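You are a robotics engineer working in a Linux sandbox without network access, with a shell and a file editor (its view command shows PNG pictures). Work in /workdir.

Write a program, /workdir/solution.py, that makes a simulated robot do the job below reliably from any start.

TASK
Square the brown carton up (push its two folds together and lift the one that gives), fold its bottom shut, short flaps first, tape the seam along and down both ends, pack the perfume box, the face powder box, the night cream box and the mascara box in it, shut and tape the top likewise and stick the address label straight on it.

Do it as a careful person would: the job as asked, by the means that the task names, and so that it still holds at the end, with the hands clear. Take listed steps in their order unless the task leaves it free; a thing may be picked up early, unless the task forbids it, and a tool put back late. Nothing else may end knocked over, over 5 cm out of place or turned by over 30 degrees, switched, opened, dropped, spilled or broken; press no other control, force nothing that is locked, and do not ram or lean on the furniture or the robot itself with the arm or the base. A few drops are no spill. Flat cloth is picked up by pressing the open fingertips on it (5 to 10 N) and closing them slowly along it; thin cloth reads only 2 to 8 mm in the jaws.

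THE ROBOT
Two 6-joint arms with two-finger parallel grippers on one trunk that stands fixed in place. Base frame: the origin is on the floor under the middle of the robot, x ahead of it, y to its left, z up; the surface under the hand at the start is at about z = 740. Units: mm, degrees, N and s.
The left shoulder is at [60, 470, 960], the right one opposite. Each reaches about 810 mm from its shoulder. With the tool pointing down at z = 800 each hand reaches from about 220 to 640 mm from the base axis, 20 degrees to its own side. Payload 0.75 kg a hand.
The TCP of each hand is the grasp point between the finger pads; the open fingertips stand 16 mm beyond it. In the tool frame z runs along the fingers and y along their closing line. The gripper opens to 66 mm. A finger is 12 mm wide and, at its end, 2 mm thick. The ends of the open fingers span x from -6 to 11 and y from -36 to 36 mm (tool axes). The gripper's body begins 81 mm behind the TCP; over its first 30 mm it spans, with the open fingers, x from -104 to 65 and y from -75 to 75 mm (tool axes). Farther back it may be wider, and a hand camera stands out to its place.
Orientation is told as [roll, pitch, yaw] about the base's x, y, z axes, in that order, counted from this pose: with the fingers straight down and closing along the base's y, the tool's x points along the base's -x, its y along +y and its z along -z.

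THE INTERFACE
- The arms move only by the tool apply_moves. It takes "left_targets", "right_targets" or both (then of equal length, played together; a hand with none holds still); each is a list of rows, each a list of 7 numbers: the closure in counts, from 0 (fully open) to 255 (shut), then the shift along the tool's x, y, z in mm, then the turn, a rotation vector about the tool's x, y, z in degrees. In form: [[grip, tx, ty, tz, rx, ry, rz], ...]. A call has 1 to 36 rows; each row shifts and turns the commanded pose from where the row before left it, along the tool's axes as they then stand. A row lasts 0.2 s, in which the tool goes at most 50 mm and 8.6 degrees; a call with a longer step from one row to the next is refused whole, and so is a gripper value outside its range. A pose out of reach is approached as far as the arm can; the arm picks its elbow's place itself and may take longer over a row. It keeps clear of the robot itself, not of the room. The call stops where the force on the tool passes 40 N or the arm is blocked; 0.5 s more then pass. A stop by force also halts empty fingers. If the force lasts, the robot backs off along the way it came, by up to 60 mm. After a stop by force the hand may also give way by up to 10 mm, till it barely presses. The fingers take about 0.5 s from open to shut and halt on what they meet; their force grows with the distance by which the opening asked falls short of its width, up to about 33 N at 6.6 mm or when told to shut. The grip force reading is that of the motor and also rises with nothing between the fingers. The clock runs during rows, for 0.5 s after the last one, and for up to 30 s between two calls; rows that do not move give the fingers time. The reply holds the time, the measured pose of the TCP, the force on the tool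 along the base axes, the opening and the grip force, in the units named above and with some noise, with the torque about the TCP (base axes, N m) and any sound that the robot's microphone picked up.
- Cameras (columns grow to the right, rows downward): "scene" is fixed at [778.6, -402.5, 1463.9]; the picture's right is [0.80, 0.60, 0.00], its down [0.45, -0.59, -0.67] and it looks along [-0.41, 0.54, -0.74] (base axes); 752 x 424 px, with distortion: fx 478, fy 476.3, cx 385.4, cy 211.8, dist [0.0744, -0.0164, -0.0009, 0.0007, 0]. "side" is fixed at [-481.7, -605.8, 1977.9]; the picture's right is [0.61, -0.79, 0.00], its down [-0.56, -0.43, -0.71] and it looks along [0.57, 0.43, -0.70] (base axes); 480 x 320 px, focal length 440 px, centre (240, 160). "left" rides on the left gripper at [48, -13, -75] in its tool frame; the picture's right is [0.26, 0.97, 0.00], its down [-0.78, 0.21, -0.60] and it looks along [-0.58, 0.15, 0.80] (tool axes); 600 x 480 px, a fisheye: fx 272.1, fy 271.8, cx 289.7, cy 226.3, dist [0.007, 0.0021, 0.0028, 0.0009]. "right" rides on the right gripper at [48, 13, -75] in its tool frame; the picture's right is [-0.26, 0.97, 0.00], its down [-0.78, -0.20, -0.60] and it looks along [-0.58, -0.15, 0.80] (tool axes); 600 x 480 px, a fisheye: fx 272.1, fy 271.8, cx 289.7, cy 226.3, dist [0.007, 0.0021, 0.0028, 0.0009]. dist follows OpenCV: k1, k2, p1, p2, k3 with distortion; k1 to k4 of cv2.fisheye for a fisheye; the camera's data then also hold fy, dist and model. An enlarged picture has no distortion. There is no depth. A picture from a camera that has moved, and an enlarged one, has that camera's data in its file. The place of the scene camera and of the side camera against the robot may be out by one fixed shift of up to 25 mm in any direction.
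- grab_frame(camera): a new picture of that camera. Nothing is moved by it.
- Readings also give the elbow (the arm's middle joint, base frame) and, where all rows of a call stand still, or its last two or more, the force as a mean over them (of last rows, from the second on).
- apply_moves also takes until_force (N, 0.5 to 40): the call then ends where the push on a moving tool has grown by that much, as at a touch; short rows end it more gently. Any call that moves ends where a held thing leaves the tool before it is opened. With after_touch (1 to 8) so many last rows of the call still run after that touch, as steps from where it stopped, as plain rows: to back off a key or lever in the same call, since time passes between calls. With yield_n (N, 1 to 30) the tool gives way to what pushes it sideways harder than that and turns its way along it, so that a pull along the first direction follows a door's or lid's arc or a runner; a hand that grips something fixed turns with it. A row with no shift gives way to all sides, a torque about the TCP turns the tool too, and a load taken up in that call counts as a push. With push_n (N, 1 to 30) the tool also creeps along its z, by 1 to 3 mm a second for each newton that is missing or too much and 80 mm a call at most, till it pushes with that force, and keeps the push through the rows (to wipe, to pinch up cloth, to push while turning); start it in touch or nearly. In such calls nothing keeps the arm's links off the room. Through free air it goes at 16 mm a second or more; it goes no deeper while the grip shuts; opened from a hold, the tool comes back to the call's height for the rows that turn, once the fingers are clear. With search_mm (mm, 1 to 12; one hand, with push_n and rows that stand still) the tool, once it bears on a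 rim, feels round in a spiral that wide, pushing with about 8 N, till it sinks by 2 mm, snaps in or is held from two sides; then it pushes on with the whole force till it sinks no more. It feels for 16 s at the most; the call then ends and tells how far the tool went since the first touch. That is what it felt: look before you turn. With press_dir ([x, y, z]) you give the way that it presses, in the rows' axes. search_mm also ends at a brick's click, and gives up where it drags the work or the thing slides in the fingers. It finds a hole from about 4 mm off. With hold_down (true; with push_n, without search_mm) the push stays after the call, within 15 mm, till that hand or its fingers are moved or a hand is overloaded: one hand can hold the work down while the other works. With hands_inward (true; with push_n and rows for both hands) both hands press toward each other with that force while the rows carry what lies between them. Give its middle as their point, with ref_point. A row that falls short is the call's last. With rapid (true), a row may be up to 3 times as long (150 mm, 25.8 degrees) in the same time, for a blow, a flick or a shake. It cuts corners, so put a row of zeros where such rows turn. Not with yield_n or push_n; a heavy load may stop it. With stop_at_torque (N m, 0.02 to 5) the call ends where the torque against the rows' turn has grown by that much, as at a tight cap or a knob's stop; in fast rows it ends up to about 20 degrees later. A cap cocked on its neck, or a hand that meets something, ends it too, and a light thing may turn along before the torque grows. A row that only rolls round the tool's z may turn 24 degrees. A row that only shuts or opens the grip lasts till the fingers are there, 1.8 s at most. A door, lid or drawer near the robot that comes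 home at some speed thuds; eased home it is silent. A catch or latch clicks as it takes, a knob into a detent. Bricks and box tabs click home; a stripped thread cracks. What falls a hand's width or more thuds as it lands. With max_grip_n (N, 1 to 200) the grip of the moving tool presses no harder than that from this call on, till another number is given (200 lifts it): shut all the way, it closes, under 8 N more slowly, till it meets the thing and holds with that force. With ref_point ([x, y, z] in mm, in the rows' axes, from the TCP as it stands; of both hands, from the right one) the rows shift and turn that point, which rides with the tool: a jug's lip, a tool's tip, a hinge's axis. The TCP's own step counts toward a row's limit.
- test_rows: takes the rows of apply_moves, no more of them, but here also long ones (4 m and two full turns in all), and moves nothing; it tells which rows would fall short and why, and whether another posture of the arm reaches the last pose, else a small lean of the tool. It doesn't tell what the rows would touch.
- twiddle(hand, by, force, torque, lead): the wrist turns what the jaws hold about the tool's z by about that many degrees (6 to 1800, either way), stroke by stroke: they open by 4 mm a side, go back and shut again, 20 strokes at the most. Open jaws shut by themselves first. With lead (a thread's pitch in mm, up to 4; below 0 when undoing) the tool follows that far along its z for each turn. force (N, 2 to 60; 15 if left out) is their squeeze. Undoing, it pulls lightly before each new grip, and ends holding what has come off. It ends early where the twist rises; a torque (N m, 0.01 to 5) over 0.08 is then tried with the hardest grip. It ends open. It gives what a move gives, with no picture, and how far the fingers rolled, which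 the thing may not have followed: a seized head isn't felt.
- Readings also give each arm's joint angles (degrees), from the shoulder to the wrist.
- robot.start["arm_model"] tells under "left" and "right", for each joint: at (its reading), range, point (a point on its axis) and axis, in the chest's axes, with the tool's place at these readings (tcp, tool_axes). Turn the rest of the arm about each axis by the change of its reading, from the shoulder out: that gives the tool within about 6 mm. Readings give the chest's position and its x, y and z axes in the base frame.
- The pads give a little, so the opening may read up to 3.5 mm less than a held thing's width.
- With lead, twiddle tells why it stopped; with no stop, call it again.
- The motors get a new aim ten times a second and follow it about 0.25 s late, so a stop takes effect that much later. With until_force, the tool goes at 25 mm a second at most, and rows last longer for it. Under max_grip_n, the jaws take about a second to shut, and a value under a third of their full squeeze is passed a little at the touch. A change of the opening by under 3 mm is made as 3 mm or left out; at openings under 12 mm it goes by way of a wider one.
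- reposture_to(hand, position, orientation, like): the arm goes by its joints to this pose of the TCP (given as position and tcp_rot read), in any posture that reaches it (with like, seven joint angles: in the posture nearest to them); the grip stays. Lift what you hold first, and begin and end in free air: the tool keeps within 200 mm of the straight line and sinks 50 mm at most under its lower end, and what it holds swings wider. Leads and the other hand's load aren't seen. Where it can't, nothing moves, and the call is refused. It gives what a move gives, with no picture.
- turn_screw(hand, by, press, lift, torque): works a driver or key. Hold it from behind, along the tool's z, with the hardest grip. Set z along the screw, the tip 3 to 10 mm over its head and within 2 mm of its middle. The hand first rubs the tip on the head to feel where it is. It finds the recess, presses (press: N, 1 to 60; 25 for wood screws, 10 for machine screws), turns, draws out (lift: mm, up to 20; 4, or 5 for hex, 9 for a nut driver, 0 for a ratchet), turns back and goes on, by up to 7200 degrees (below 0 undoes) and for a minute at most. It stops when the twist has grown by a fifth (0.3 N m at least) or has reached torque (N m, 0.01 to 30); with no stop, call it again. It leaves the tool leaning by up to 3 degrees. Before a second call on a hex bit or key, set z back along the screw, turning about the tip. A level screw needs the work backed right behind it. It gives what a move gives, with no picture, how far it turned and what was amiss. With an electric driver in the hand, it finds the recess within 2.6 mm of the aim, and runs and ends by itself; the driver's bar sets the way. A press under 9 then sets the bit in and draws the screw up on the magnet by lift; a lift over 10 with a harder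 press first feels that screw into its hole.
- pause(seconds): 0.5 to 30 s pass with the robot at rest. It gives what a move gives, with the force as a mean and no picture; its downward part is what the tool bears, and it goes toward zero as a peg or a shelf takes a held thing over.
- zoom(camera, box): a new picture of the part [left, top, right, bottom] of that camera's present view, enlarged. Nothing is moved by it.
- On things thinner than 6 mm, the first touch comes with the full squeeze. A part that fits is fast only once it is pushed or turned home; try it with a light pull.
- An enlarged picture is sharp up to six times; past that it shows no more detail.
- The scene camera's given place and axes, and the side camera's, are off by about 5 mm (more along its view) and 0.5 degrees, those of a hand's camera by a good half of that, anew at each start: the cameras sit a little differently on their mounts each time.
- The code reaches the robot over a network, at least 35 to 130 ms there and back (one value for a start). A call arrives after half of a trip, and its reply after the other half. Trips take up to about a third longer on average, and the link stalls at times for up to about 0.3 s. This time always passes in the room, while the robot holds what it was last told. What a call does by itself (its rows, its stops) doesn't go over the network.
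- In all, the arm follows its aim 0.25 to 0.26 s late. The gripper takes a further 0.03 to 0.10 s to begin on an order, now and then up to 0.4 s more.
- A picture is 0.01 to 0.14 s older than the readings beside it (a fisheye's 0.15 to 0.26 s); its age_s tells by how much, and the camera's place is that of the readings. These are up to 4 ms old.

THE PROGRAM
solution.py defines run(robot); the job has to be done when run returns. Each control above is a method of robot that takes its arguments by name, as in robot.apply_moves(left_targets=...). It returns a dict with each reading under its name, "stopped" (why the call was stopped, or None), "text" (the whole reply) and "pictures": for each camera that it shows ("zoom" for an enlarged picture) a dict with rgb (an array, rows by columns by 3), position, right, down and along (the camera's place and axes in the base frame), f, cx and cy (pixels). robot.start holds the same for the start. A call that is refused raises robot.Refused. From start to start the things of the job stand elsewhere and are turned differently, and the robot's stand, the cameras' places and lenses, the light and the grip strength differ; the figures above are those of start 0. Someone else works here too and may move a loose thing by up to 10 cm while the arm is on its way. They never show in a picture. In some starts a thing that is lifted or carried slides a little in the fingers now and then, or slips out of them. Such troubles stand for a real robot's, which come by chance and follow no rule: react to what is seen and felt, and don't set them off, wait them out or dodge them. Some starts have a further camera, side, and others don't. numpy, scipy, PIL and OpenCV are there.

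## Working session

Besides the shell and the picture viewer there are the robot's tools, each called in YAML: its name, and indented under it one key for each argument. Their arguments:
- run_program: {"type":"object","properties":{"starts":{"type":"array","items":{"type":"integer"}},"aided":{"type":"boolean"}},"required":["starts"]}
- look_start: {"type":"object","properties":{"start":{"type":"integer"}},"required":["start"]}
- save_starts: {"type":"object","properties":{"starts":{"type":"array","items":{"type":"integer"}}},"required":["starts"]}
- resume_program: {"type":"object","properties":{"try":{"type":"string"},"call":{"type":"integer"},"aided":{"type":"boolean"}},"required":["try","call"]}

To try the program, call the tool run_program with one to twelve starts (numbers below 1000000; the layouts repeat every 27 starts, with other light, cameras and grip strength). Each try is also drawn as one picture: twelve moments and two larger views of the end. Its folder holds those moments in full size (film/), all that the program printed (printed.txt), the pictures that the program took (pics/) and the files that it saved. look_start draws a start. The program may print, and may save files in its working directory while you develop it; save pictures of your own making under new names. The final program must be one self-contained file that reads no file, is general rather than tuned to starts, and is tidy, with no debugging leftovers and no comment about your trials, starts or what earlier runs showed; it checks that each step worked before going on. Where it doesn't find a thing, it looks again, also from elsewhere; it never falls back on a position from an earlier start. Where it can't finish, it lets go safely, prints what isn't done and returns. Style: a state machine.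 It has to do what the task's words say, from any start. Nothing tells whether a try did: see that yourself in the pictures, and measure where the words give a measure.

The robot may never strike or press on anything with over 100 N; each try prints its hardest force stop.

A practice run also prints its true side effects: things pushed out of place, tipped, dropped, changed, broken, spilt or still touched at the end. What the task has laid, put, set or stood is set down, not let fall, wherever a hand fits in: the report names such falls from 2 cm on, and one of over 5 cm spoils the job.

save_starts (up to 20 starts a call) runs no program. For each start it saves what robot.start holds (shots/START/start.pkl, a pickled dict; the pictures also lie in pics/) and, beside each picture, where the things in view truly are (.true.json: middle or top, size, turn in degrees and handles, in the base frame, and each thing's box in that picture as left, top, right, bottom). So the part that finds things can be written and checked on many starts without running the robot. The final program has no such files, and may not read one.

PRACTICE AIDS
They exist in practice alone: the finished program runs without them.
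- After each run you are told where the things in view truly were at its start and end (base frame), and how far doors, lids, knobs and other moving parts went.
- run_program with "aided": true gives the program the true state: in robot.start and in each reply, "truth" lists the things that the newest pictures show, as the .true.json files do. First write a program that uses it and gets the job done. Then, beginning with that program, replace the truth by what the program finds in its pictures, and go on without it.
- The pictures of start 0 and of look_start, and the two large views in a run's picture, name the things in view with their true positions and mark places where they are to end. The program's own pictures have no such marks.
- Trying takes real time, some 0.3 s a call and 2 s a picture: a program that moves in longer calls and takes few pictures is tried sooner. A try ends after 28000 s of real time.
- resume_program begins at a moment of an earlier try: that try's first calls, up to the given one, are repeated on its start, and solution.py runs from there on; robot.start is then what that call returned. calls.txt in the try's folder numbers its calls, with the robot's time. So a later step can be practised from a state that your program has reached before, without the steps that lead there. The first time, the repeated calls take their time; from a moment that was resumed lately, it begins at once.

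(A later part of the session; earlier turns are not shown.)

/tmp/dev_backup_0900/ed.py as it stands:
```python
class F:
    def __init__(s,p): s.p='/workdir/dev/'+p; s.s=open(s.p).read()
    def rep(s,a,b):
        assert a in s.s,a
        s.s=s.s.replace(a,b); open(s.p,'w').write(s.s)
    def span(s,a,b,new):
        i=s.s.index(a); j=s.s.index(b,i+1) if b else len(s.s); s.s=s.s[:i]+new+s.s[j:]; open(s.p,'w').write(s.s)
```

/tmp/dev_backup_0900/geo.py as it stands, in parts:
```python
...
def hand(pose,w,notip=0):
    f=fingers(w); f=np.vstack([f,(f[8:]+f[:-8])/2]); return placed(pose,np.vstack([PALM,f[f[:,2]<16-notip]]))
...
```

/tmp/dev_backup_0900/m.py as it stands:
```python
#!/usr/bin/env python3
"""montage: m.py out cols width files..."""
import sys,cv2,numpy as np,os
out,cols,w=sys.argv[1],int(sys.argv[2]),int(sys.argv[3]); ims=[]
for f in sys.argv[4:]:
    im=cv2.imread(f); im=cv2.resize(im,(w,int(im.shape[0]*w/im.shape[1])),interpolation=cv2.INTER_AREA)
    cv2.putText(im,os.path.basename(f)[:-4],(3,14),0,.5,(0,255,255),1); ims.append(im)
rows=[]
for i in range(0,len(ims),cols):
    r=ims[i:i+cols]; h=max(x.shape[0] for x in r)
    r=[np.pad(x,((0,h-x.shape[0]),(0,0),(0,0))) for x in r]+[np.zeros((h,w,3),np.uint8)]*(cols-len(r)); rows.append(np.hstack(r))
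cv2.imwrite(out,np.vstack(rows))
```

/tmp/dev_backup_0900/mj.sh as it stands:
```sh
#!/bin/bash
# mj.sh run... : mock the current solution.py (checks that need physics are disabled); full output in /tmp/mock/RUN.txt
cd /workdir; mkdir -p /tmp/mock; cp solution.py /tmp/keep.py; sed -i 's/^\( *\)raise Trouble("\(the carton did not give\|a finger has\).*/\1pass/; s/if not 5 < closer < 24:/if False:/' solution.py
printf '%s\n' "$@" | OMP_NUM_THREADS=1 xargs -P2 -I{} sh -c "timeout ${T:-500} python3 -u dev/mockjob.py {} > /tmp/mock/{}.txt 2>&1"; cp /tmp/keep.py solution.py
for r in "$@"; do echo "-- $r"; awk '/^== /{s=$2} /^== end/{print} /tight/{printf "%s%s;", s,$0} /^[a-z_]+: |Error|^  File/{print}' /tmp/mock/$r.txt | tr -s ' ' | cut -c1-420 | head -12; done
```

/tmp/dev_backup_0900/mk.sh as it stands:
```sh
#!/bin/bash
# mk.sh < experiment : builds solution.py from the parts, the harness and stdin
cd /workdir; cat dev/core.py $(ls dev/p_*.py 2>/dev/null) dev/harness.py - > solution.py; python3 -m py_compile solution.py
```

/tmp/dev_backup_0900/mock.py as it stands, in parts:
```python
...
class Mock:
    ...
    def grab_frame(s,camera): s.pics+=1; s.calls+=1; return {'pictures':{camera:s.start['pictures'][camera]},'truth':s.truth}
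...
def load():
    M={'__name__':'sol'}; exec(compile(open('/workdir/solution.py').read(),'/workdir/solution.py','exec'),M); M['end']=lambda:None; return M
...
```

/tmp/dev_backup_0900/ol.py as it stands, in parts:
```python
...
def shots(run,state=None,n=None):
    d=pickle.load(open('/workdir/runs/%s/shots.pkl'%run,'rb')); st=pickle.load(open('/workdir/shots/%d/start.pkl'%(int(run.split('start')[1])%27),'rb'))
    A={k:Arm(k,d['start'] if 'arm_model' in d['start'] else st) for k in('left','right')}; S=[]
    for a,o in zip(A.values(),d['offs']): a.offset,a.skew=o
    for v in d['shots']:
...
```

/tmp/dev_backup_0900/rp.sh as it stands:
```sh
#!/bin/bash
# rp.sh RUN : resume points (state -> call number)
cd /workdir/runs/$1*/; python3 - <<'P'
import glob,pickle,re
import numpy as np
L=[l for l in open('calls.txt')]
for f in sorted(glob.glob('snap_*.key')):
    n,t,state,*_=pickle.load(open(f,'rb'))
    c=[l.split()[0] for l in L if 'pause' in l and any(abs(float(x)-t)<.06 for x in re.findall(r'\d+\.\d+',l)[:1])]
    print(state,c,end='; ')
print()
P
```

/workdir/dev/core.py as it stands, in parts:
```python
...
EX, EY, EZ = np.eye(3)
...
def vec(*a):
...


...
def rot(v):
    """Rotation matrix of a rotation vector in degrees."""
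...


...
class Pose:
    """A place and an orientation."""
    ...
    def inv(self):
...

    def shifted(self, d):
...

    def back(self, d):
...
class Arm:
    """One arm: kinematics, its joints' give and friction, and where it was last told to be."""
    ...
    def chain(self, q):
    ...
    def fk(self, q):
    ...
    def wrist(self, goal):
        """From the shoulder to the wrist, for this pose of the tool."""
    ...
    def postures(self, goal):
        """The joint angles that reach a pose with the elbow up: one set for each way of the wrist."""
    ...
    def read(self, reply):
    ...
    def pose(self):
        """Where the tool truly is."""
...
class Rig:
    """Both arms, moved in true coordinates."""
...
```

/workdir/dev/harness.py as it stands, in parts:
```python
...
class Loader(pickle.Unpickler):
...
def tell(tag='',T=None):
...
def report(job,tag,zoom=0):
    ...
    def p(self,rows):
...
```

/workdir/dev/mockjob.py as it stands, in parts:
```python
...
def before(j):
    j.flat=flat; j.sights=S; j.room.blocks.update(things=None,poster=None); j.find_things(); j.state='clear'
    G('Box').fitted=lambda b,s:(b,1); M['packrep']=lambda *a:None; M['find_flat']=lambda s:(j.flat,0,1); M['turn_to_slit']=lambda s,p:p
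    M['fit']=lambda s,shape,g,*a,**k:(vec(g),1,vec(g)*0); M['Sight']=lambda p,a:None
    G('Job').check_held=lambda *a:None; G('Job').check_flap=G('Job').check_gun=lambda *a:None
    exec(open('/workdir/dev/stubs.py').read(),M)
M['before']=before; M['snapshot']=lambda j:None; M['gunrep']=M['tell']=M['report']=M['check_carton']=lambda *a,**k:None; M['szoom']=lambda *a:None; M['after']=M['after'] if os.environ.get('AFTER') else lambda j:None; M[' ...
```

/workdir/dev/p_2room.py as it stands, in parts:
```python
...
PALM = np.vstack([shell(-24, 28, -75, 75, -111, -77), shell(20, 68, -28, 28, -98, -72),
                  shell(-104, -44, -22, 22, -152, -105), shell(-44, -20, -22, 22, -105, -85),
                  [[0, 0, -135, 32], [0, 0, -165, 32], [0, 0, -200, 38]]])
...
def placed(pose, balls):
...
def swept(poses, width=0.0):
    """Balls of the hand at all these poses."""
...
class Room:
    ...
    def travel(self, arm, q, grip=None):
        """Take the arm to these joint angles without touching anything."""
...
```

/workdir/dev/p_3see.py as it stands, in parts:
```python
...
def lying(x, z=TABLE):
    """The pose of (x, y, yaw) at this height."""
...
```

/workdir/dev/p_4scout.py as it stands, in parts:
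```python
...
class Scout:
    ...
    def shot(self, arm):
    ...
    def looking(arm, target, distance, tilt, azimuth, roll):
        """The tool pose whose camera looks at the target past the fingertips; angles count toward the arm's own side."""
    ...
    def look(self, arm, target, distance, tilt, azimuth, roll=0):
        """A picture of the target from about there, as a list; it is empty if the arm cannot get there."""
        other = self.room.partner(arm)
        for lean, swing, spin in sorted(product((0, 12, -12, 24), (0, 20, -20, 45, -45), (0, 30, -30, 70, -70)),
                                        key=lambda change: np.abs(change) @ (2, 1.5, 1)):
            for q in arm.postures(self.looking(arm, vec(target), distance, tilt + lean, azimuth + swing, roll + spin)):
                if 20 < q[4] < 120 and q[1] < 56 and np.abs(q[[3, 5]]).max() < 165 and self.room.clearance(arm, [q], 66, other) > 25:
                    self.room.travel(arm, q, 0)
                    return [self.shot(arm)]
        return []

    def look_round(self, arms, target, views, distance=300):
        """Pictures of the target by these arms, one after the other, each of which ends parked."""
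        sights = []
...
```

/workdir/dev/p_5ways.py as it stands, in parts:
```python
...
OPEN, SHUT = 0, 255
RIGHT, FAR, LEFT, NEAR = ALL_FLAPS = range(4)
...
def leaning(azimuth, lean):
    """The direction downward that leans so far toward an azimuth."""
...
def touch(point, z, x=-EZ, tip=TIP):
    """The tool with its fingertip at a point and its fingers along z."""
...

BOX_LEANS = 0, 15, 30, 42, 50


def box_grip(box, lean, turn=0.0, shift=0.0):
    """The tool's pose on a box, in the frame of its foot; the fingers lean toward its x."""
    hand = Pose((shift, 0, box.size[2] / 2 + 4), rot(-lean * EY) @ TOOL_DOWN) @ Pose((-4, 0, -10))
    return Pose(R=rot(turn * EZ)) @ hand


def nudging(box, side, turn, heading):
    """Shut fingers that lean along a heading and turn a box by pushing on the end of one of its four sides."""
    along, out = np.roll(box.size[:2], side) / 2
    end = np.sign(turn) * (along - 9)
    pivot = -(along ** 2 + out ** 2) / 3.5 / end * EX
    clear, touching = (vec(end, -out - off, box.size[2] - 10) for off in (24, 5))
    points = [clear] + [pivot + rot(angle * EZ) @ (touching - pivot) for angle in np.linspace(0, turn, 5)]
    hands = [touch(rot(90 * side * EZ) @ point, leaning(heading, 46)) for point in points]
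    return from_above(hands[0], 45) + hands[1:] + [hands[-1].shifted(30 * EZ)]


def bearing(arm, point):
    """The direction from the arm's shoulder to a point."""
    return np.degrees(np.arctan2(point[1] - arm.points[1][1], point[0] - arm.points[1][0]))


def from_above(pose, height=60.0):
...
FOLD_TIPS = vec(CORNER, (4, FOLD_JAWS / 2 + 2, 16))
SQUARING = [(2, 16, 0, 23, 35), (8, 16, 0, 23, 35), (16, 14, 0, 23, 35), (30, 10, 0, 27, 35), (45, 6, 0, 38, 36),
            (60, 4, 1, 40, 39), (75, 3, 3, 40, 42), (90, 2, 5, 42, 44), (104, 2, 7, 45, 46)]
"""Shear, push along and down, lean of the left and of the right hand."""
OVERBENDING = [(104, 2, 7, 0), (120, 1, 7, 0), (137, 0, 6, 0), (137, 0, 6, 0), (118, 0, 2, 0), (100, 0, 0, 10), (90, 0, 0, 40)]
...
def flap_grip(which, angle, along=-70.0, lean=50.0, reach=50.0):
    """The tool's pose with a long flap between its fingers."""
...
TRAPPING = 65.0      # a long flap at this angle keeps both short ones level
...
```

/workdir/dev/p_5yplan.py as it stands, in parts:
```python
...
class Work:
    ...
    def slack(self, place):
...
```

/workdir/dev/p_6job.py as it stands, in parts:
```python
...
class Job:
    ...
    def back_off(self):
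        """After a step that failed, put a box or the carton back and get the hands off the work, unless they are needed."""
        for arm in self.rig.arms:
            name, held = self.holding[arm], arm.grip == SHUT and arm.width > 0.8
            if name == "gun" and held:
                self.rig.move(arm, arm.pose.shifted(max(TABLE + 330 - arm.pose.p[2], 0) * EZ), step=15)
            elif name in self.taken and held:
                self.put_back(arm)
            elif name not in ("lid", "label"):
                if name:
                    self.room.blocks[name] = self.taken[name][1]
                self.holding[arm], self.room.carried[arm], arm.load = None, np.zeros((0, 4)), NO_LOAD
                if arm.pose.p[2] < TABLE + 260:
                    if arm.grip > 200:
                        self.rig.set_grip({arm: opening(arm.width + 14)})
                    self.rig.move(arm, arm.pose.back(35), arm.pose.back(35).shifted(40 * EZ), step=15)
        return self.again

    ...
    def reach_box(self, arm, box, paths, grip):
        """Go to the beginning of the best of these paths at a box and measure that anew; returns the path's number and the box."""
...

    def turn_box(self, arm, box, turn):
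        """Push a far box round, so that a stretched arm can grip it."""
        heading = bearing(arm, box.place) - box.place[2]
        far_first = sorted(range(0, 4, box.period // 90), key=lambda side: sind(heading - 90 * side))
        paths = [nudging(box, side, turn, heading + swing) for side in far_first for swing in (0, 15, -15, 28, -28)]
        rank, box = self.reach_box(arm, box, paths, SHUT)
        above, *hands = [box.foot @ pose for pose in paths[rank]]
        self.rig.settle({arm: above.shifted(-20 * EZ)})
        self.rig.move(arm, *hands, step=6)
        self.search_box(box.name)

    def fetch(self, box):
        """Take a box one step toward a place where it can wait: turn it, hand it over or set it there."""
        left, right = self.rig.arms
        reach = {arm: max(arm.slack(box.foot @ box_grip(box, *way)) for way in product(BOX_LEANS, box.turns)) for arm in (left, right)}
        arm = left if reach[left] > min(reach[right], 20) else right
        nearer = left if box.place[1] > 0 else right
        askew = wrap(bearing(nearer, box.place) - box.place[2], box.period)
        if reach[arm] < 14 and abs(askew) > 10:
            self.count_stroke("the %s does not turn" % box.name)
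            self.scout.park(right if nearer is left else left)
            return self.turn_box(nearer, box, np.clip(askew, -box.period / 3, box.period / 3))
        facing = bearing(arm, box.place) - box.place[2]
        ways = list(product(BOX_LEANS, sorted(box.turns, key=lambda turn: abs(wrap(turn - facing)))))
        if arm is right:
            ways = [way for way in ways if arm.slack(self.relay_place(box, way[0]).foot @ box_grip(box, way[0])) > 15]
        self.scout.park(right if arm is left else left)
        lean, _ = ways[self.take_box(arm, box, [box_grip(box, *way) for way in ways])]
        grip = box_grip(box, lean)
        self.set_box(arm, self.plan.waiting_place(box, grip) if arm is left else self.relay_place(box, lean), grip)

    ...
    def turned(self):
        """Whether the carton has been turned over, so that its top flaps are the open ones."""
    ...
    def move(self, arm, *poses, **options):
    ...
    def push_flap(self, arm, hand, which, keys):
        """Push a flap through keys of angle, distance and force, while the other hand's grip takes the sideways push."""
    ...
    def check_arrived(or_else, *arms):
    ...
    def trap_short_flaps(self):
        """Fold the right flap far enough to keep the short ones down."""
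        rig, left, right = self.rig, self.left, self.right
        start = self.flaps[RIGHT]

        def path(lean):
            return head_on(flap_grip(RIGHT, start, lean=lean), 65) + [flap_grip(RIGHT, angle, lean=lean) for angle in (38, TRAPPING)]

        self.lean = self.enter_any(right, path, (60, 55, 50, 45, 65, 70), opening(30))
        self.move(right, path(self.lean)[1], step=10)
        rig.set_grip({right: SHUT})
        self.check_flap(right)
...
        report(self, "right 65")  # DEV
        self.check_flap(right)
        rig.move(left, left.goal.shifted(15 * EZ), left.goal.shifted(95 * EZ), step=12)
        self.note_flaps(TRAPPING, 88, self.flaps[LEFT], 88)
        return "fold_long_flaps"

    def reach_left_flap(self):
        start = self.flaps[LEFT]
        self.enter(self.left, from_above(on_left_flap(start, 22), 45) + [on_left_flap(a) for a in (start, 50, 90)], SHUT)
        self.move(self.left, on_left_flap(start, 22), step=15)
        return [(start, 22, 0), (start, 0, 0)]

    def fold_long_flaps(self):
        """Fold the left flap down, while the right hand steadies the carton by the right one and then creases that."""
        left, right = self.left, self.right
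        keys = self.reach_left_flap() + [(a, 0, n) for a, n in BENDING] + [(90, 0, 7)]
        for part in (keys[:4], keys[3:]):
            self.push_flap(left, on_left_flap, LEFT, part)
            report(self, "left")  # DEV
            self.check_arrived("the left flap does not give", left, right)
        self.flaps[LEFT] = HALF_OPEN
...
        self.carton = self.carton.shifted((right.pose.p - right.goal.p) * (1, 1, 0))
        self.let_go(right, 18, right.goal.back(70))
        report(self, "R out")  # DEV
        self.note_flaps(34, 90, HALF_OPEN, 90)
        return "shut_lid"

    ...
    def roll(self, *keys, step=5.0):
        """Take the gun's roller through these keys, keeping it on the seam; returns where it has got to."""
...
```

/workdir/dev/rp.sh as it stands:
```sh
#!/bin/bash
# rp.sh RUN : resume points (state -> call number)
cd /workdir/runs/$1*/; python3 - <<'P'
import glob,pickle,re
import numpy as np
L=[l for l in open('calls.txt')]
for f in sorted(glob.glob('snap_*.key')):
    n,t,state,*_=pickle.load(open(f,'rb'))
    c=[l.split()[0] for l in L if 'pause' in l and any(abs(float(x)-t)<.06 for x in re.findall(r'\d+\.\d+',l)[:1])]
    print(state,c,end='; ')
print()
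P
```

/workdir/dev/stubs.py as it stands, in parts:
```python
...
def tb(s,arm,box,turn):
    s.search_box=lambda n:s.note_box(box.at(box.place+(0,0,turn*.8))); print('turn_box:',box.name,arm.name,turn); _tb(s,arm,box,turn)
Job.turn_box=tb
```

resume_program:
  try: "111_start77"
  call: 224
  aided: true

```text
start 77: the program ran to its end; ended at 456 s after 7 calls; force stops 0; side effects: pc carton is still touched; pc carton back is still touched; pc carton left is still touched; picture: runs/112_start77/film.png
truly, at the start (base frame, mm): perfume box middle [291.0, 291.0, 757.0], turned 5.0 degrees; brown carton inside top [357.0, 144.0, 813.0], turned -93.0 degrees; face powder box middle [469.0, -153.0, 752.0], turned 93.0 degrees; night cream box middle [382.0, 387.0, 758.0], turned 132.0 degrees; mascara box middle [659.0, 105.0, 751.0], turned -132.0 degrees; address label middle [537.0, -133.0, 815.0], turned -103.0 degrees; brown carton back bottom flap middle [308.0, 6.0, 751.0], turned to 0.0 degrees (shut 90.0, open 0.0); brown carton right bottom flap middle [310.0, -24.0, 744.0], turned to -0.0 degrees (shut 90.0, open 0.0); brown carton back wall middle [389.0, 2.0, 751.0], turned to 178.0 degrees (shut 90.0, open 0.0); brown carton right wall middle [388.0, -28.0, 744.0], turned to 2.0 degrees (shut 90.0, open 0.0); brown carton left bottom flap middle [320.0, 176.0, 748.0], turned to 0.0 degrees (shut 90.0, open 0.0); brown carton left wall middle [398.0, 172.0, 748.0], turned to 2.0 degrees (shut 90.0, open 0.0); brown carton front bottom flap middle [315.0, 146.0, 742.0], turned to 0.0 degrees (shut 90.0, open 0.0); brown carton left top flap middle [475.0, 168.0, 748.0], turned to 0.0 degrees (shut 90.0, open 0.0); brown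 carton back top flap middle [470.0, -2.0, 751.0], turned to 0.0 degrees (shut 90.0, open 0.0); brown carton right top flap middle [465.0, -32.0, 744.0], turned to -0.0 degrees (shut 90.0, open 0.0)
truly, at the end (base frame, mm): perfume box middle [324.0, 467.0, 757.0], turned 89.0 degrees; brown carton inside top [427.0, 107.0, 816.0], turned -99.0 degrees; face powder box middle [305.0, 314.0, 752.0], turned -82.0 degrees; night cream box middle [382.0, 387.0, 758.0], turned 132.0 degrees; mascara box middle [399.0, 571.0, 751.0], turned -113.0 degrees; address label middle [537.0, -133.0, 815.0], turned -103.0 degrees; brown carton left wall middle [472.0, 140.0, 782.0], turned to 29.9 degrees (shut 90.0, open 0.0); brown carton right wall middle [440.0, -59.0, 777.0], turned to 29.9 degrees (shut 90.0, open 0.0); brown carton left top flap middle [549.0, 128.0, 781.0], turned to 0.0 degrees (shut 90.0, open 0.0); brown carton left bottom flap middle [396.0, 153.0, 783.0], turned to 0.3 degrees (shut 90.0, open 0.0); brown carton back wall middle [447.0, -20.0, 816.0], turned to 150.1 degrees (shut 90.0, open 0.0); brown carton right bottom flap middle [363.0, -46.0, 779.0], turned to 0.0 degrees (shut 90.0, open 0.0); brown carton front top flap middle [545.0, 88.0, 742.0], turned to 1.0 degrees (shut 90.0, open 0.0); brown carton front bottom flap middle [385.0, 114.0, 745.0], turned to 0.1 degrees (shut 90.0, open 0.0); brown carton back top flap middle [527.0, -33.0, 813.0], turned to 2.8 degrees (shut 90.0, open 0.0); brown carton back bottom flap middle [366.0, -6.0, 817.0], turned to 0.4 degrees (shut 90.0, open 0.0)
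truly, parts that move: brown carton back bottom flap turns from 90 (shut) to 0 (open) degrees: 0 at the start, 0 to 0.4 on the way, 0.4 at the end; brown carton right bottom flap turns from 90 (shut) to 0 (open) degrees: -0 at the start, -0 to 0.1 on the way, 0 at the end; brown carton back wall turns from 90 (shut) to 0 (open) degrees: 178 at the start, 150.1 to 178 on the way, 150.1 at the end; brown carton right wall turns from 90 (shut) to 0 (open) degrees: 2 at the start, 2 to 29.9 on the way, 29.9 at the end; brown carton left bottom flap turns from 90 (shut) to 0 (open) degrees: 0 at the start, 0 to 0.3 on the way, 0.3 at the end; brown carton left wall turns from 90 (shut) to 0 (open) degrees: 2 at the start, 2 to 29.9 on the way, 29.9 at the end; brown carton front bottom flap turns from 90 (shut) to 0 (open) degrees: 0 at the start, 0 to 0.1 on the way, 0.1 at the end; brown carton left top flap turns from 90 (shut) to 0 (open) degrees: 0 at the start, 0 to 0 on the way, 0 at the end
.9   66.6] 10.9 [-0.4 -9.9 -2. ] [-0.1  9.2  5.3]
  T  [455.  38. 773.] hd 79.0 up -0.08 bb=0 bt=3 bw=150 fb=0 ft=1 lb=0 lt=0 lw=30 rb=0 rw=30
[  -9.6 -183.9   66.7] [-1.2 -9.7 -2. ]
[  -9.6 -183.8   66.8] [-1.1 -9.7 -2.2]
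[  -9.6 -183.8   66.8] [-1.1 -9.5 -2.1]
  T  [455.  38. 773.] hd 78.9 up -0.08 bb=0 bt=3 bw=150 fb=0 ft=1 lb=0 lt=0 lw=30 rb=0 rw=30
== end at square (call 302, 456 s) 8 to do
------------------------------------------------------------------------------------------------------------------------------------------------------------------------------------------------------------------------------------------------------------------------------------------------------------------------------------------------------------------------------------------------------------------------------------------------------------------------------------------------------------------------------------------------------------------------------------------------------------------------------------------------------------------------------------------------------------------------------------------------------------------------------------------------------------------------------------------------------------------------------------------------------------------------------------------------------------------------------------------------------------------------------------------------------------------------------------------------------------------------------------------------------------------------------------------------------------------------------------------------------------------------------------------------------------------------------------------------------------------------------------------------------------------------------------------------------------------------------------------------------------------------------------------------------------------------------------------------------------------------------------------------------------------------------------------------------------------------------------------------------------------------------------------------------------------------------------------------------------------------------------------------------------------------------------------------------------------------------------------------------------------------------------------------------------------------------------------------------------------------------------------------------------------------------------
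```

```bash
cd /workdir; ls runs/112_start77/pics | head; python3 dev/m.py v/a.png 2 650 runs/112_start77/pics/*zoom.png runs/112_start77/pics/*right.png
```

```text
263_zoom.json
263_zoom.png
264_right.json
264_right.png
265_scene.json
265_scene.png
269_scene.json
269_scene.png
```

View /workdir/v/a.png

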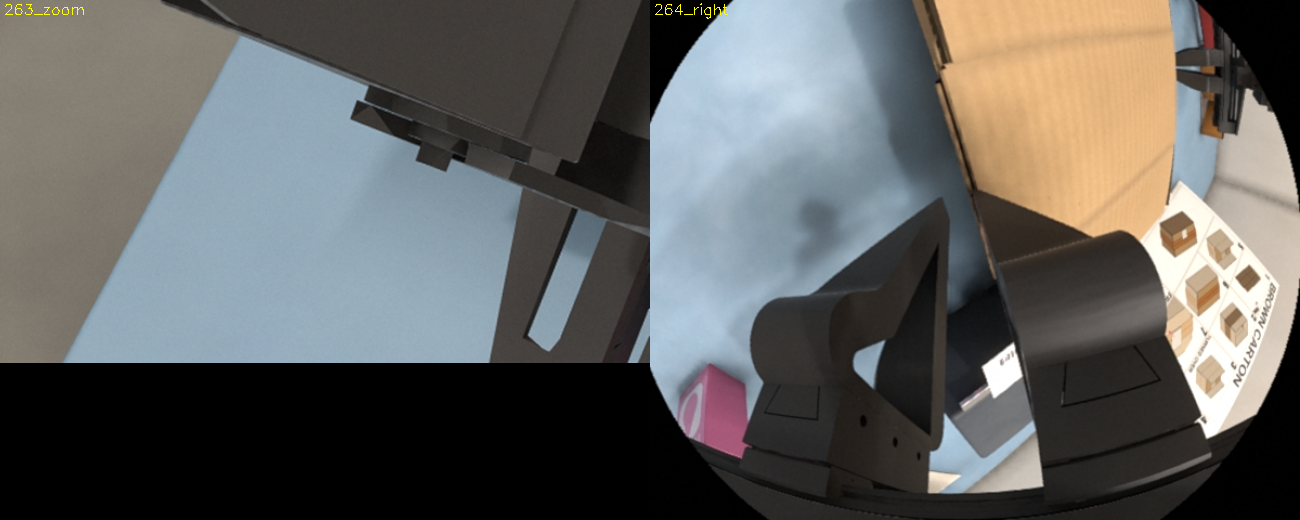

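```bash
cd /workdir; dev/rp.sh 111_start77 | tr '\n' ' ' | grep -o "square [^;]*"; cat <<'E' | dev/mk.sh
END='stand_up'
_play=Rig.play
def play(s,tracks,grips=None,pushes=None,**k):
    n=max(map(len,tracks.values()))
    if n!=26 or not pushes or len(tracks)<2: return _play(s,tracks,grips,pushes,**k)
    f=lying(JOB.flat)
    for i in range(0,6,2):
        _play(s,{a:t[i:i+2] for a,t in tracks.items()},None,{a:t[i:i+2] for a,t in pushes.items()})
        DEV.grab_frame(camera='right'); DEV.grab_frame(camera='left'); print(f.inv()@s.right.pose@FOLD_TIPS[1],s.right.force,f.inv()@s.left.pose@FOLD_TIPS[0],s.left.force); tell()
    raise KeyError
Rig.play=play
E
```

```text
square ['209']
```

resume_program:
  try: "111_start77"
  call: 209
  aided: true

```text
start 77: the program ran to its end; ended at 454 s after 26 calls; force stops 0; side effects: none; picture: runs/113_start77/film.png
truly, at the start (base frame, mm): perfume box middle [291.0, 291.0, 757.0], turned 5.0 degrees; brown carton inside top [357.0, 144.0, 813.0], turned -93.0 degrees; face powder box middle [469.0, -153.0, 752.0], turned 93.0 degrees; night cream box middle [382.0, 387.0, 758.0], turned 132.0 degrees; mascara box middle [659.0, 105.0, 751.0], turned -132.0 degrees; address label middle [537.0, -133.0, 815.0], turned -103.0 degrees; brown carton back bottom flap middle [308.0, 6.0, 751.0], turned to 0.0 degrees (shut 90.0, open 0.0); brown carton right bottom flap middle [310.0, -24.0, 744.0], turned to -0.0 degrees (shut 90.0, open 0.0); brown carton back wall middle [389.0, 2.0, 751.0], turned to 178.0 degrees (shut 90.0, open 0.0); brown carton right wall middle [388.0, -28.0, 744.0], turned to 2.0 degrees (shut 90.0, open 0.0); brown carton left bottom flap middle [320.0,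 176.0, 748.0], turned to 0.0 degrees (shut 90.0, open 0.0); brown carton left wall middle [398.0, 172.0, 748.0], turned to 2.0 degrees (shut 90.0, open 0.0); brown carton front bottom flap middle [315.0, 146.0, 742.0], turned to 0.0 degrees (shut 90.0, open 0.0); brown carton left top flap middle [475.0, 168.0, 748.0], turned to 0.0 degrees (shut 90.0, open 0.0); brown carton back top flap middle [470.0, -2.0, 751.0], turned to 0.0 degrees (shut 90.0, open 0.0); brown carton right top flap middle [465.0, -32.0, 744.0], turned to -0.0 degrees (shut 90.0, open 0.0)
truly, at the end (base frame, mm): brown carton middle [462.0, 88.0, 742.0], turned -100.0 degrees; perfume box middle [324.0, 467.0, 757.0], turned 89.0 degrees; brown carton inside top [423.0, 95.0, 813.0], turned -100.0 degrees; face powder box middle [305.0, 314.0, 752.0], turned -82.0 degrees; night cream box middle [382.0, 387.0, 758.0], turned 132.0 degrees; mascara box middle [399.0, 571.0, 751.0], turned -113.0 degrees; address label middle [537.0, -133.0, 815.0], turned -103.0 degrees; brown carton left wall middle [467.0, 118.0, 753.0], turned to 5.7 degrees (shut 90.0, open 0.0); brown carton left bottom flap middle [391.0, 131.0, 752.0], turned to 0.3 degrees (shut 90.0, open 0.0); brown carton back wall middle [437.0, -50.0, 760.0], turned to 174.3 degrees (shut 90.0, open 0.0); brown carton right wall middle [432.0, -80.0, 749.0], turned to 5.7 degrees (shut 90.0, open 0.0); brown carton left top flap middle [544.0, 104.0, 753.0], turned to -1.2 degrees (shut 90.0, open 0.0); brown carton right bottom flap middle [356.0, -66.0, 749.0], turned to -0.0 degrees (shut 90.0, open 0.0); brown carton back bottom flap middle [357.0, -35.0, 759.0], turned to 0.4 degrees (shut 90.0, open 0.0); brown carton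 front bottom flap middle [382.0, 102.0, 742.0], turned to 0.0 degrees (shut 90.0, open 0.0); brown carton right top flap middle [508.0, -93.0, 749.0], turned to -0.2 degrees (shut 90.0, open 0.0)
truly, parts that move: brown carton back bottom flap turns from 90 (shut) to 0 (open) degrees: 0 at the start, 0 to 0.4 on the way, 0.4 at the end; brown carton right bottom flap turns from 90 (shut) to 0 (open) degrees: -0 at the start, -0 to 0.1 on the way, -0 at the end; brown carton back wall turns from 90 (shut) to 0 (open) degrees: 178 at the start, 150.3 to 178 on the way, 174.3 at the end; brown carton right wall turns from 90 (shut) to 0 (open) degrees: 2 at the start, 2 to 29.7 on the way, 5.7 at the end; brown carton left bottom flap turns from 90 (shut) to 0 (open) degrees: 0 at the start, 0 to 0.3 on the way, 0.3 at the end; brown carton left wall turns from 90 (shut) to 0 (open) degrees: 2 at the start, 2 to 29.7 on the way, 5.7 at the end; brown carton front bottom flap turns from 90 (shut) to 0 (open) degrees: 0 at the start, 0 to 0.1 on the way, 0 at the end; brown carton left top flap turns from 90 (shut) to 0 (open) degrees: 0 at the start, -2.6 to 0 on the way, -1.2 at the end
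on.py", line 1964, in square
    press(stepped(SQUARING[3:], 5) + SQUARING[-1:], **where)
  File "solution.py", line 1935, in press
    rig.play({arm: [hands(key, **where)[arm] for key in keys] for arm in rig.arms},
             pushes={arm: [(frame.R @ force, tips[arm]) for force in forces[arm]] for arm in rig.arms})
  File "solution.py", line 2678, in play
    raise KeyError
KeyError
 call 235
---------------------------------------------------------------------------------------------------------------------------------------------------------------------------------------------------------------------------------------------------------------------------------------------------------------------------------------------------------------------------------------------------------------------------------------------------------------------------------------------------------------------------------------------------------------------------------------------------------------------------------------------------------------------------------------------------------------------------------------------------------------------------------------------------------------------------------------------------------------------------------------------------------------------------------------------------------------------------------------------------------------------------------------------------------------------------------------------------------------------------------------------------------------------------------------------------------------------------------------------------------------------------------------------------------------------------------------------------------------------------------------------------------------------------------------------------------------------------------------------------------------------------------------------------------------------------------------------------------------------------------------------------------------------------------------------------------------------------------------------------------------------------------------------------------------------------------------------------------------------------------------------------------------------------------------------------------------------------------------------------------------------------------------------------------------------------------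---------------------------------------------------------------------------------------------------
```

```bash
cd /workdir; sed -n '5,14p' runs/113_start77/printed.txt | cut -c1-170;  python3 dev/m.py v/a.png 2 600 $(ls runs/113_start77/pics/*left.png runs/113_start77/pics/*right.png | sort | head -2)
```

```text
   met 9 {'rests': array([ 3.1, 11.5]), 'folds': array([ 163.8, -178.2])} [ 159.3 -179.2] [ 3.2 11.1]
   16 -2.8153539036111965 [ 3.  46.9]
   closer 9.807601967433868 [ 4.  77.4]
[   6.3 -160.5   83. ] [ -3.1 -12.   -6. ] [  2.4 159.4   4.8] [1.7 7.4 5.2]
  T  [459.  50. 789.] hd 79.3 up -0.06 bw=151 fb=0 ft=4 lb=0 lt=-1 lw=29 rb=0 rt=-2 rw=29
[   6.9 -156.7   89.5] [ -4.1 -12.5  -7. ] [  3.8 162.4   5.5] [2.6 6.3 4.5]
  T  [461.  53. 793.] hd 78.2 up -0.09 bw=152 fb=0 ft=5 lb=0 lt=-3 lw=28 rb=0 rt=-4 rw=28
[  -7.9 -122.5  115.5] [-0.6 -0.4 -3.2] [ -3.6 145.3   5.9] [-0.3  0.   3.8]
  T  [450.  19. 751.] hd 79.9 up 0.00 bb=0 bw=174 fb=0 lb=0 lt=-1 lw=6 rb=0 rt=0 rw=6
ck (most recent call last):
```

View /workdir/v/a.png

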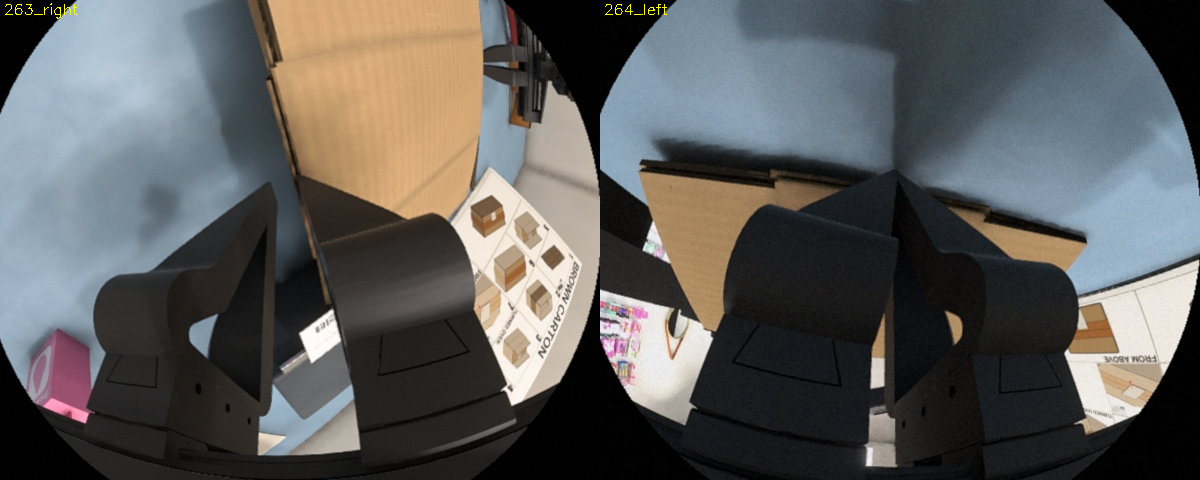

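```bash
cd /workdir
cat > /tmp/a.py <<'E'
exec(open('/workdir/dev/ol.py').read())
S,A=shots('111_start57','survey'); R=A['right']
for s in S[-5:]: print(s.arm.name,s.q.round(),s.arm.fk(s.q).p.round())
for q in ([83.2,70,4.7,-32.9,111.5,33.9],[84.4,55.8,36.8,-33.4,95.2,46.4]): p,P,_=R.chain(vec(q)); print(p.p.round(),P[[2,4]].round(),R.slack(p))
import glob
for r in sorted(glob.glob('/workdir/runs/11[01]_*')):
    D=pickle.load(open(r+'/shots.pkl','rb'))['shots']; Q=vec([d['q'] for d in D if d['state']=='survey']); print(r[-7:],np.sort(Q[:,0])[-3:].round(),end=' ')
E
python3 /tmp/a.py; tail -12 runs/111_start57/calls.txt | cut -c1-150| head -7
```

```text
right [ 47.  22.  97.  28.  43. -63.] [357. -60. 899.]
right [ 69.  15. 109. -33.  28.  -3.] [279. -35. 900.]
right [ 76.  45.  50. -27.  80. -70.] [284.  64. 932.]
right [ 83.  22. 104. -62.  40. -85.] [232.  13. 902.]
right [  83.   52.   43.  -33.   82. -159.] [237.  98. 908.]
[227.  76. 916.] [[  96. -170. 1007.]
 [ 130.  117. 1086.]] 1.0207261042941127
[223.  72. 901.] [[  88. -190. 1079.]
 [ 117.  108. 1066.]] 15.057185628407979
start27 [76. 77. 79.] start28 [79. 80. 80.] start29 [75. 76. 78.] start31 [83. 83. 84.] start39 [76. 78. 78.] start45 [71. 72. 74.] start27 [76. 77. 79.] start31 [83. 83. 84.] start56 [75. 76. 78.] start57 [82. 83. 83.] start59 [80. 81. 82.] start69 [66. 67. 68.] start77 [78. 78. 79.] start79 [78. 78. 79.] 82 138.6 s apply_moves
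83 140.0 s pause
84 141.8 s apply_moves
85 143.1 s pause
86 145.2 s apply_moves
87 146.5 s pause
88 147.6 s pause
```

```bash
cd /workdir; cat > /tmp/a.py <<'E'
exec(open('/workdir/dev/ol.py').read())
st=pickle.load(open('/workdir/shots/2/start.pkl','rb')); R=Arm('right',st); print(R.limits.T)
for lean in (46,52,58):
  for D in (700,710,720,725,730,735):
    p=touch(R.points[1]*(1,1,0)+(D,0,756),leaning(0,lean)); w=R.wrist(p)
    print(lean,D,round(R.slack(p)),round(605.8-np.linalg.norm(w)),[q[[1,2,4]].round() for q in R.postures(p)][:1],end='; ')
  print(round(swept([p])[:,2].min()-740),round((placed(p,PALM)[:,2]).min()-740))
E
python3 /tmp/a.py
```

```text
[[-175. -104.    2. -175. -105. -175.]
 [ 175.   70.  178.  175.  126.  175.]]
46 700 27 56 [array([60., 61., 14.])]; 46 710 18 46 [array([62., 56., 16.])]; 46 720 9 36 [array([64., 51., 19.])]; 46 725 4 31 [array([66., 48., 20.])]; 46 730 0 26 [array([67., 45., 22.])]; 46 735 -5 21 [array([69., 42., 24.])]; 12 31
52 700 33 69 [array([59., 67.,  3.])]; 52 710 24 59 [array([61., 62.,  5.])]; 52 720 16 49 [array([63., 58.,  7.])]; 52 725 11 44 [array([64., 55.,  9.])]; 52 730 7 39 [array([65., 53., 10.])]; 52 735 2 34 [array([66., 50., 12.])]; 11 20
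58 700 35 80 [array([59., 71., -7.])]; 58 710 27 70 [array([61., 67., -5.])]; 58 720 18 60 [array([62., 63., -3.])]; 58 725 14 55 [array([63., 60., -2.])]; 58 730 10 50 [array([64., 58., -1.])]; 58 735 5 45 [array([66., 56.,  1.])]; 8 8
```

```bash
cd /workdir/dev; python3 - <<'E'
from ed import F
f=F('p_5ways.py')
f.span('def nudging(','def bearing(','''def nudging(arm, box, side, turn, swing):
    """Shut fingers that turn a box by pushing on the end of one of its four sides, in the frame of its foot, and where that leaves it."""
    along, out = np.roll(box.size[:2], side) / 2
    end, heading = np.sign(turn) * (along - 8), bearing(arm, box.place) + swing
    pivot = -(along ** 2 + out ** 2) / 3.5 / end * EX
    hands = []
    for angle in np.linspace(0, turn, 5):
        frame = box.foot @ Pose(R=rot(90 * side * EZ)) @ Pose().turned(angle * EZ, pivot)
        behind = max(-frame.R[:, 1] @ rot(heading * EZ) @ EX, 0)      # there the finger's back meets the upper edge
        point = frame @ vec(end, -out - (4 + 11 * behind if angle else 12), box.size[2] - 10)
        lean = np.interp(distance(arm, point), (600, 680, 700, 725), (10, 32, 40, 49))
        hands.append(box.foot.inv() @ touch(point, leaning(heading, lean)))
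    return from_above(hands[0], 45) + hands[1:] + [hands[-1].shifted(30 * EZ)], frame.p


def distance(arm, point):
    """How far a point is from the arm's shoulder, seen from above."""
    return np.linalg.norm(point[:2] - arm.points[1][:2])


''')
f.rep("BOX_LEANS = 0, 15, 30, 42, 50","BOX_LEANS = 0, 15, 28, 36, 42, 48")
f.span("SQUARING = [",'"""Shear, push along and down, lean','''SQUARING = [(2, 16, 0, 23, 35), (8, 16, 0, 23, 35), (16, 15, 0.5, 23, 35), (30, 13.5, 2, 27, 35), (45, 10.5, 3.5, 38, 36),
            (60, 8, 4, 40, 39), (75, 6, 4.5, 40, 42), (90, 4, 5.5, 42, 44), (104, 2.5, 7, 45, 46)]
''')
f=F('p_6job.py')
f.span('    def turn_box(','        rank, box = self.reach_box(arm, box, paths, SHUT)','''    def turn_box(self, arm, box, askew):
        """Push a far box round, so that the stretched arm can grip it."""
        turns = [turn for turn in (askew, askew - np.sign(askew) * box.period) if abs(turn) < 0.62 * box.period]
        pushes = [nudging(arm, box, side, np.clip(turn, -0.4 * box.period, 0.4 * box.period), swing)
                  for turn in turns for side in range(0, 4, box.period // 90) for swing in (0, 15, -15, 28, -28)]
        paths = [path for path, end in sorted(pushes, key=lambda push: distance(arm, push[1]))
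                 if distance(arm, end) < max(distance(arm, box.place), 685)]
''')
f.rep("return self.turn_box(nearer, box, np.clip(askew, -box.period / 3, box.period / 3))","return self.turn_box(nearer, box, askew)")
f.rep('''        for part in (keys[:4], keys[3:]):
            self.push_flap(left, on_left_flap, LEFT, part)
            report(self, "left")  # DEV
            self.check_arrived("the left flap does not give", left, right)
''','''        self.push_flap(left, on_left_flap, LEFT, keys[:4] + [(20, 0, 3)])
        report(self, "left")  # DEV
        self.check_arrived("the left flap does not give", left, right)
        self.bend_right_flap(TRAPPING, 38)
        self.push_flap(left, on_left_flap, LEFT, [(20, 0, 3)] + keys[3:])
        report(self, "left")  # DEV
        self.check_arrived("the left flap does not go down", left, right)
''')
f.rep('''        self.move(right, *[flap_grip(RIGHT, angle, lean=self.lean) for angle in (52, 38)], turn=3)
''','')
f.rep('''        self.move(right, *[flap_grip(RIGHT, angle, lean=self.lean) for angle in np.linspace(start, TRAPPING, 8)], turn=3)
''','''        self.bend_right_flap(start, TRAPPING)
''')
f.rep('''    def reach_left_flap(self):''','''    def bend_right_flap(self, start, end):
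        self.move(self.right, *[flap_grip(RIGHT, angle, lean=self.lean) for angle in np.linspace(start, end, 8)], turn=3)

    def reach_left_flap(self):''')
f.rep('''                    self.rig.move(arm, arm.pose.back(35), arm.pose.back(35).shifted(40 * EZ), step=15)
''','''                    ways = [way for way in (arm.pose.back(35), arm.pose.back(35).shifted(40 * EZ)) if arm.slack(way) > 3]
                    self.rig.move(arm, arm.goal, *ways, step=15)
''')
f=F('p_4scout.py')
f.rep('''            for q in arm.postures(self.looking(arm, vec(target), distance, tilt + lean, azimuth + swing, roll + spin)):
''','''            hand = self.looking(arm, vec(target), distance, tilt + lean, azimuth + swing, roll + spin)
            for q in arm.postures(hand) if hand.back(arm.lengths[2]).p[0] > 160 else ():      # nearer, the wrist would meet the trunk
''')
f.rep('''                    self.room.travel(arm, q, 0)
                    return [self.shot(arm)]
''','''                    try:
                        self.room.travel(arm, q, 0)
                    except Trouble:
                        return []
                    return [self.shot(arm)]
''')
f=F('stubs.py')
f.rep("box.place+(0,0,turn*.8)","box.place+(-8,-6,np.clip(turn,-.4*box.period,.4*box.period)*.7)")
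E
cd ..; (echo "END='square'"; cat dev/std.txt) | dev/mk.sh;  dev/mj.sh 111_start56 111_start69 111_start79; grep -h -A1 "^turn_box" /tmp/mock/111_start{56,69,79}.txt; grep -A1 "^ *box face\|search" runs/111_start79/printed.txt | head -3 | cut -c1-150
```

```text
-- 111_start56
turn_box: face powder box right 44.511271430396235
== end at square (call 137, 223 s) 8 to do
-- 111_start69
turn_box: mascara box right 60.58212103570767
clear tight (1, 'feeder');clear tight (-7, 'feeder');clear: no room for the right hand
clear tight (-7, 'feeder');clear: no room for the right hand
clear tight (-7, 'feeder');clear: no room for the right hand
clear tight (-7, 'feeder');clear: no room for the right hand
== end at done (call 60, 79 s) 8 to do
-- 111_start79
turn_box: face powder box right -41.11811555971628
== end at square (call 107, 191 s) 8 to do
turn_box: face powder box right 44.511271430396235
   enter right 15 [40. 59. 54. -8. 22. 10.] [38. 58. 52. -2. 37.  4.] 27
--
turn_box: mascara box right 60.58212103570767
    tight (1, 'feeder')
--
turn_box: face powder box right -41.11811555971628
   enter right 0 [44. 58. 54. -2. 23.  3.] [41. 59. 54.  3. 26. -4.] 52
   search night cream box [(array([485.5, 319.1,  22.3]), np.float64(0.93)), (array([488.2, 313.3,  22.3]), np.float64(0.51)), (array([479.9, 314.4,  
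clear: the night cream box is not where it was
--
```

```bash
cd /workdir/dev; python3 - <<'E'
from ed import F
f=F('p_5ways.py')
f.rep('''def box_grip(box, lean, turn=0.0, shift=0.0):
    """The tool's pose on a box, in the frame of its foot; the fingers lean toward its x."""
''','''def box_grip(box, lean, turn=0.0, shift=None):
    """The tool's pose on a box, in the frame of its foot; fingers that lean toward its x take a long box by its near end."""
    shift = -np.ptp(box.size[:2]) * min(lean / 60, 0.4) if shift is None else shift
''')
E
cd ..; (echo "END='square'"; cat dev/std.txt) | dev/mk.sh;  dev/mj.sh 111_start59 111_start69 111_start77;  (echo "END='done'"; cat dev/std.txt) | dev/mk.sh;  dev/mj.sh 111_start27 111_start79; grep -B3 -A8 "^clear: the night" runs/111_start79/printed.txt | cut -c1-130; grep "^night" runs/111_start79/printed.txt
```

```text
-- 111_start59
== end at square (call 117, 196 s) 8 to do
-- 111_start69
turn_box: mascara box right 60.58212103570767
clear tight (1, 'feeder');clear tight (-5, 'feeder');clear: no room for the right hand
clear tight (-5, 'feeder');clear: no room for the right hand
clear tight (-5, 'feeder');clear: no room for the right hand
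clear tight (-5, 'feeder');clear: no room for the right hand
== end at done (call 60, 79 s) 8 to do
-- 111_start77
== end at square (call 99, 169 s) 8 to do
-- 111_start27
square tight (8, 'feeder');tip_over tight (-1, 'feeder');== end at done (call 941, 1565 s) 0 to do
-- 111_start79
turn_box: face powder box right -41.11811555971628
== end at done (call 891, 1481 s) 0 to do
== clear (call 88, 167 s)
   enter left 0 [ 27.  18. 105.  -0.  57. -39.] [ 27.  29. 109.  -0.  42. -39.] 23
   box night cream box [-0.2  0.9 -0.3] 0.91
clear: the night cream box is not in the left hand
  T  [395.  48. 720.] hd 90.0 up -0.00 bb=0 bt=0 bw=178 fb=0 ft=0 lb=0 lt=0 lw=2
== back_off (call 96, 180 s)
== clear (call 99, 184 s)
   enter left 0 [ 27.  18. 106.  -0.  57. -39.] [ 27.  29. 109.  -0.  42. -39.] 23
   box night cream box [0. 0. 0.] 0.0
   search night cream box [(array([485.5, 319.1,  22.3]), np.float64(0.93)), (array([488.2, 313.3,  22.3]), np.float64(0.51)), (ar
clear: the night cream box is not where it was
  T  [0. 0. 0.] hd 0.0 up 1.00 
== back_off (call 116, 207 s)
== clear (call 117, 208 s)
   enter left 6 [ 26.  36.  76. -10.  79. 141.] [ 24.  42.  84. -11.  65. 142.] 13
   box night cream box [0.  1.1 0. ] 0.95
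   best [490.  555.   11.2] [236. 124.  54.  46.  17.  15.] wall
   enter left 0 [-11.  22. 111.   0.  32.  -0.] [-11.  28. 112.   0.  25.  -0.] 18
== clear (call 137, 241 s)
night cream box [415.1 293.8  24.4] 0.97
```

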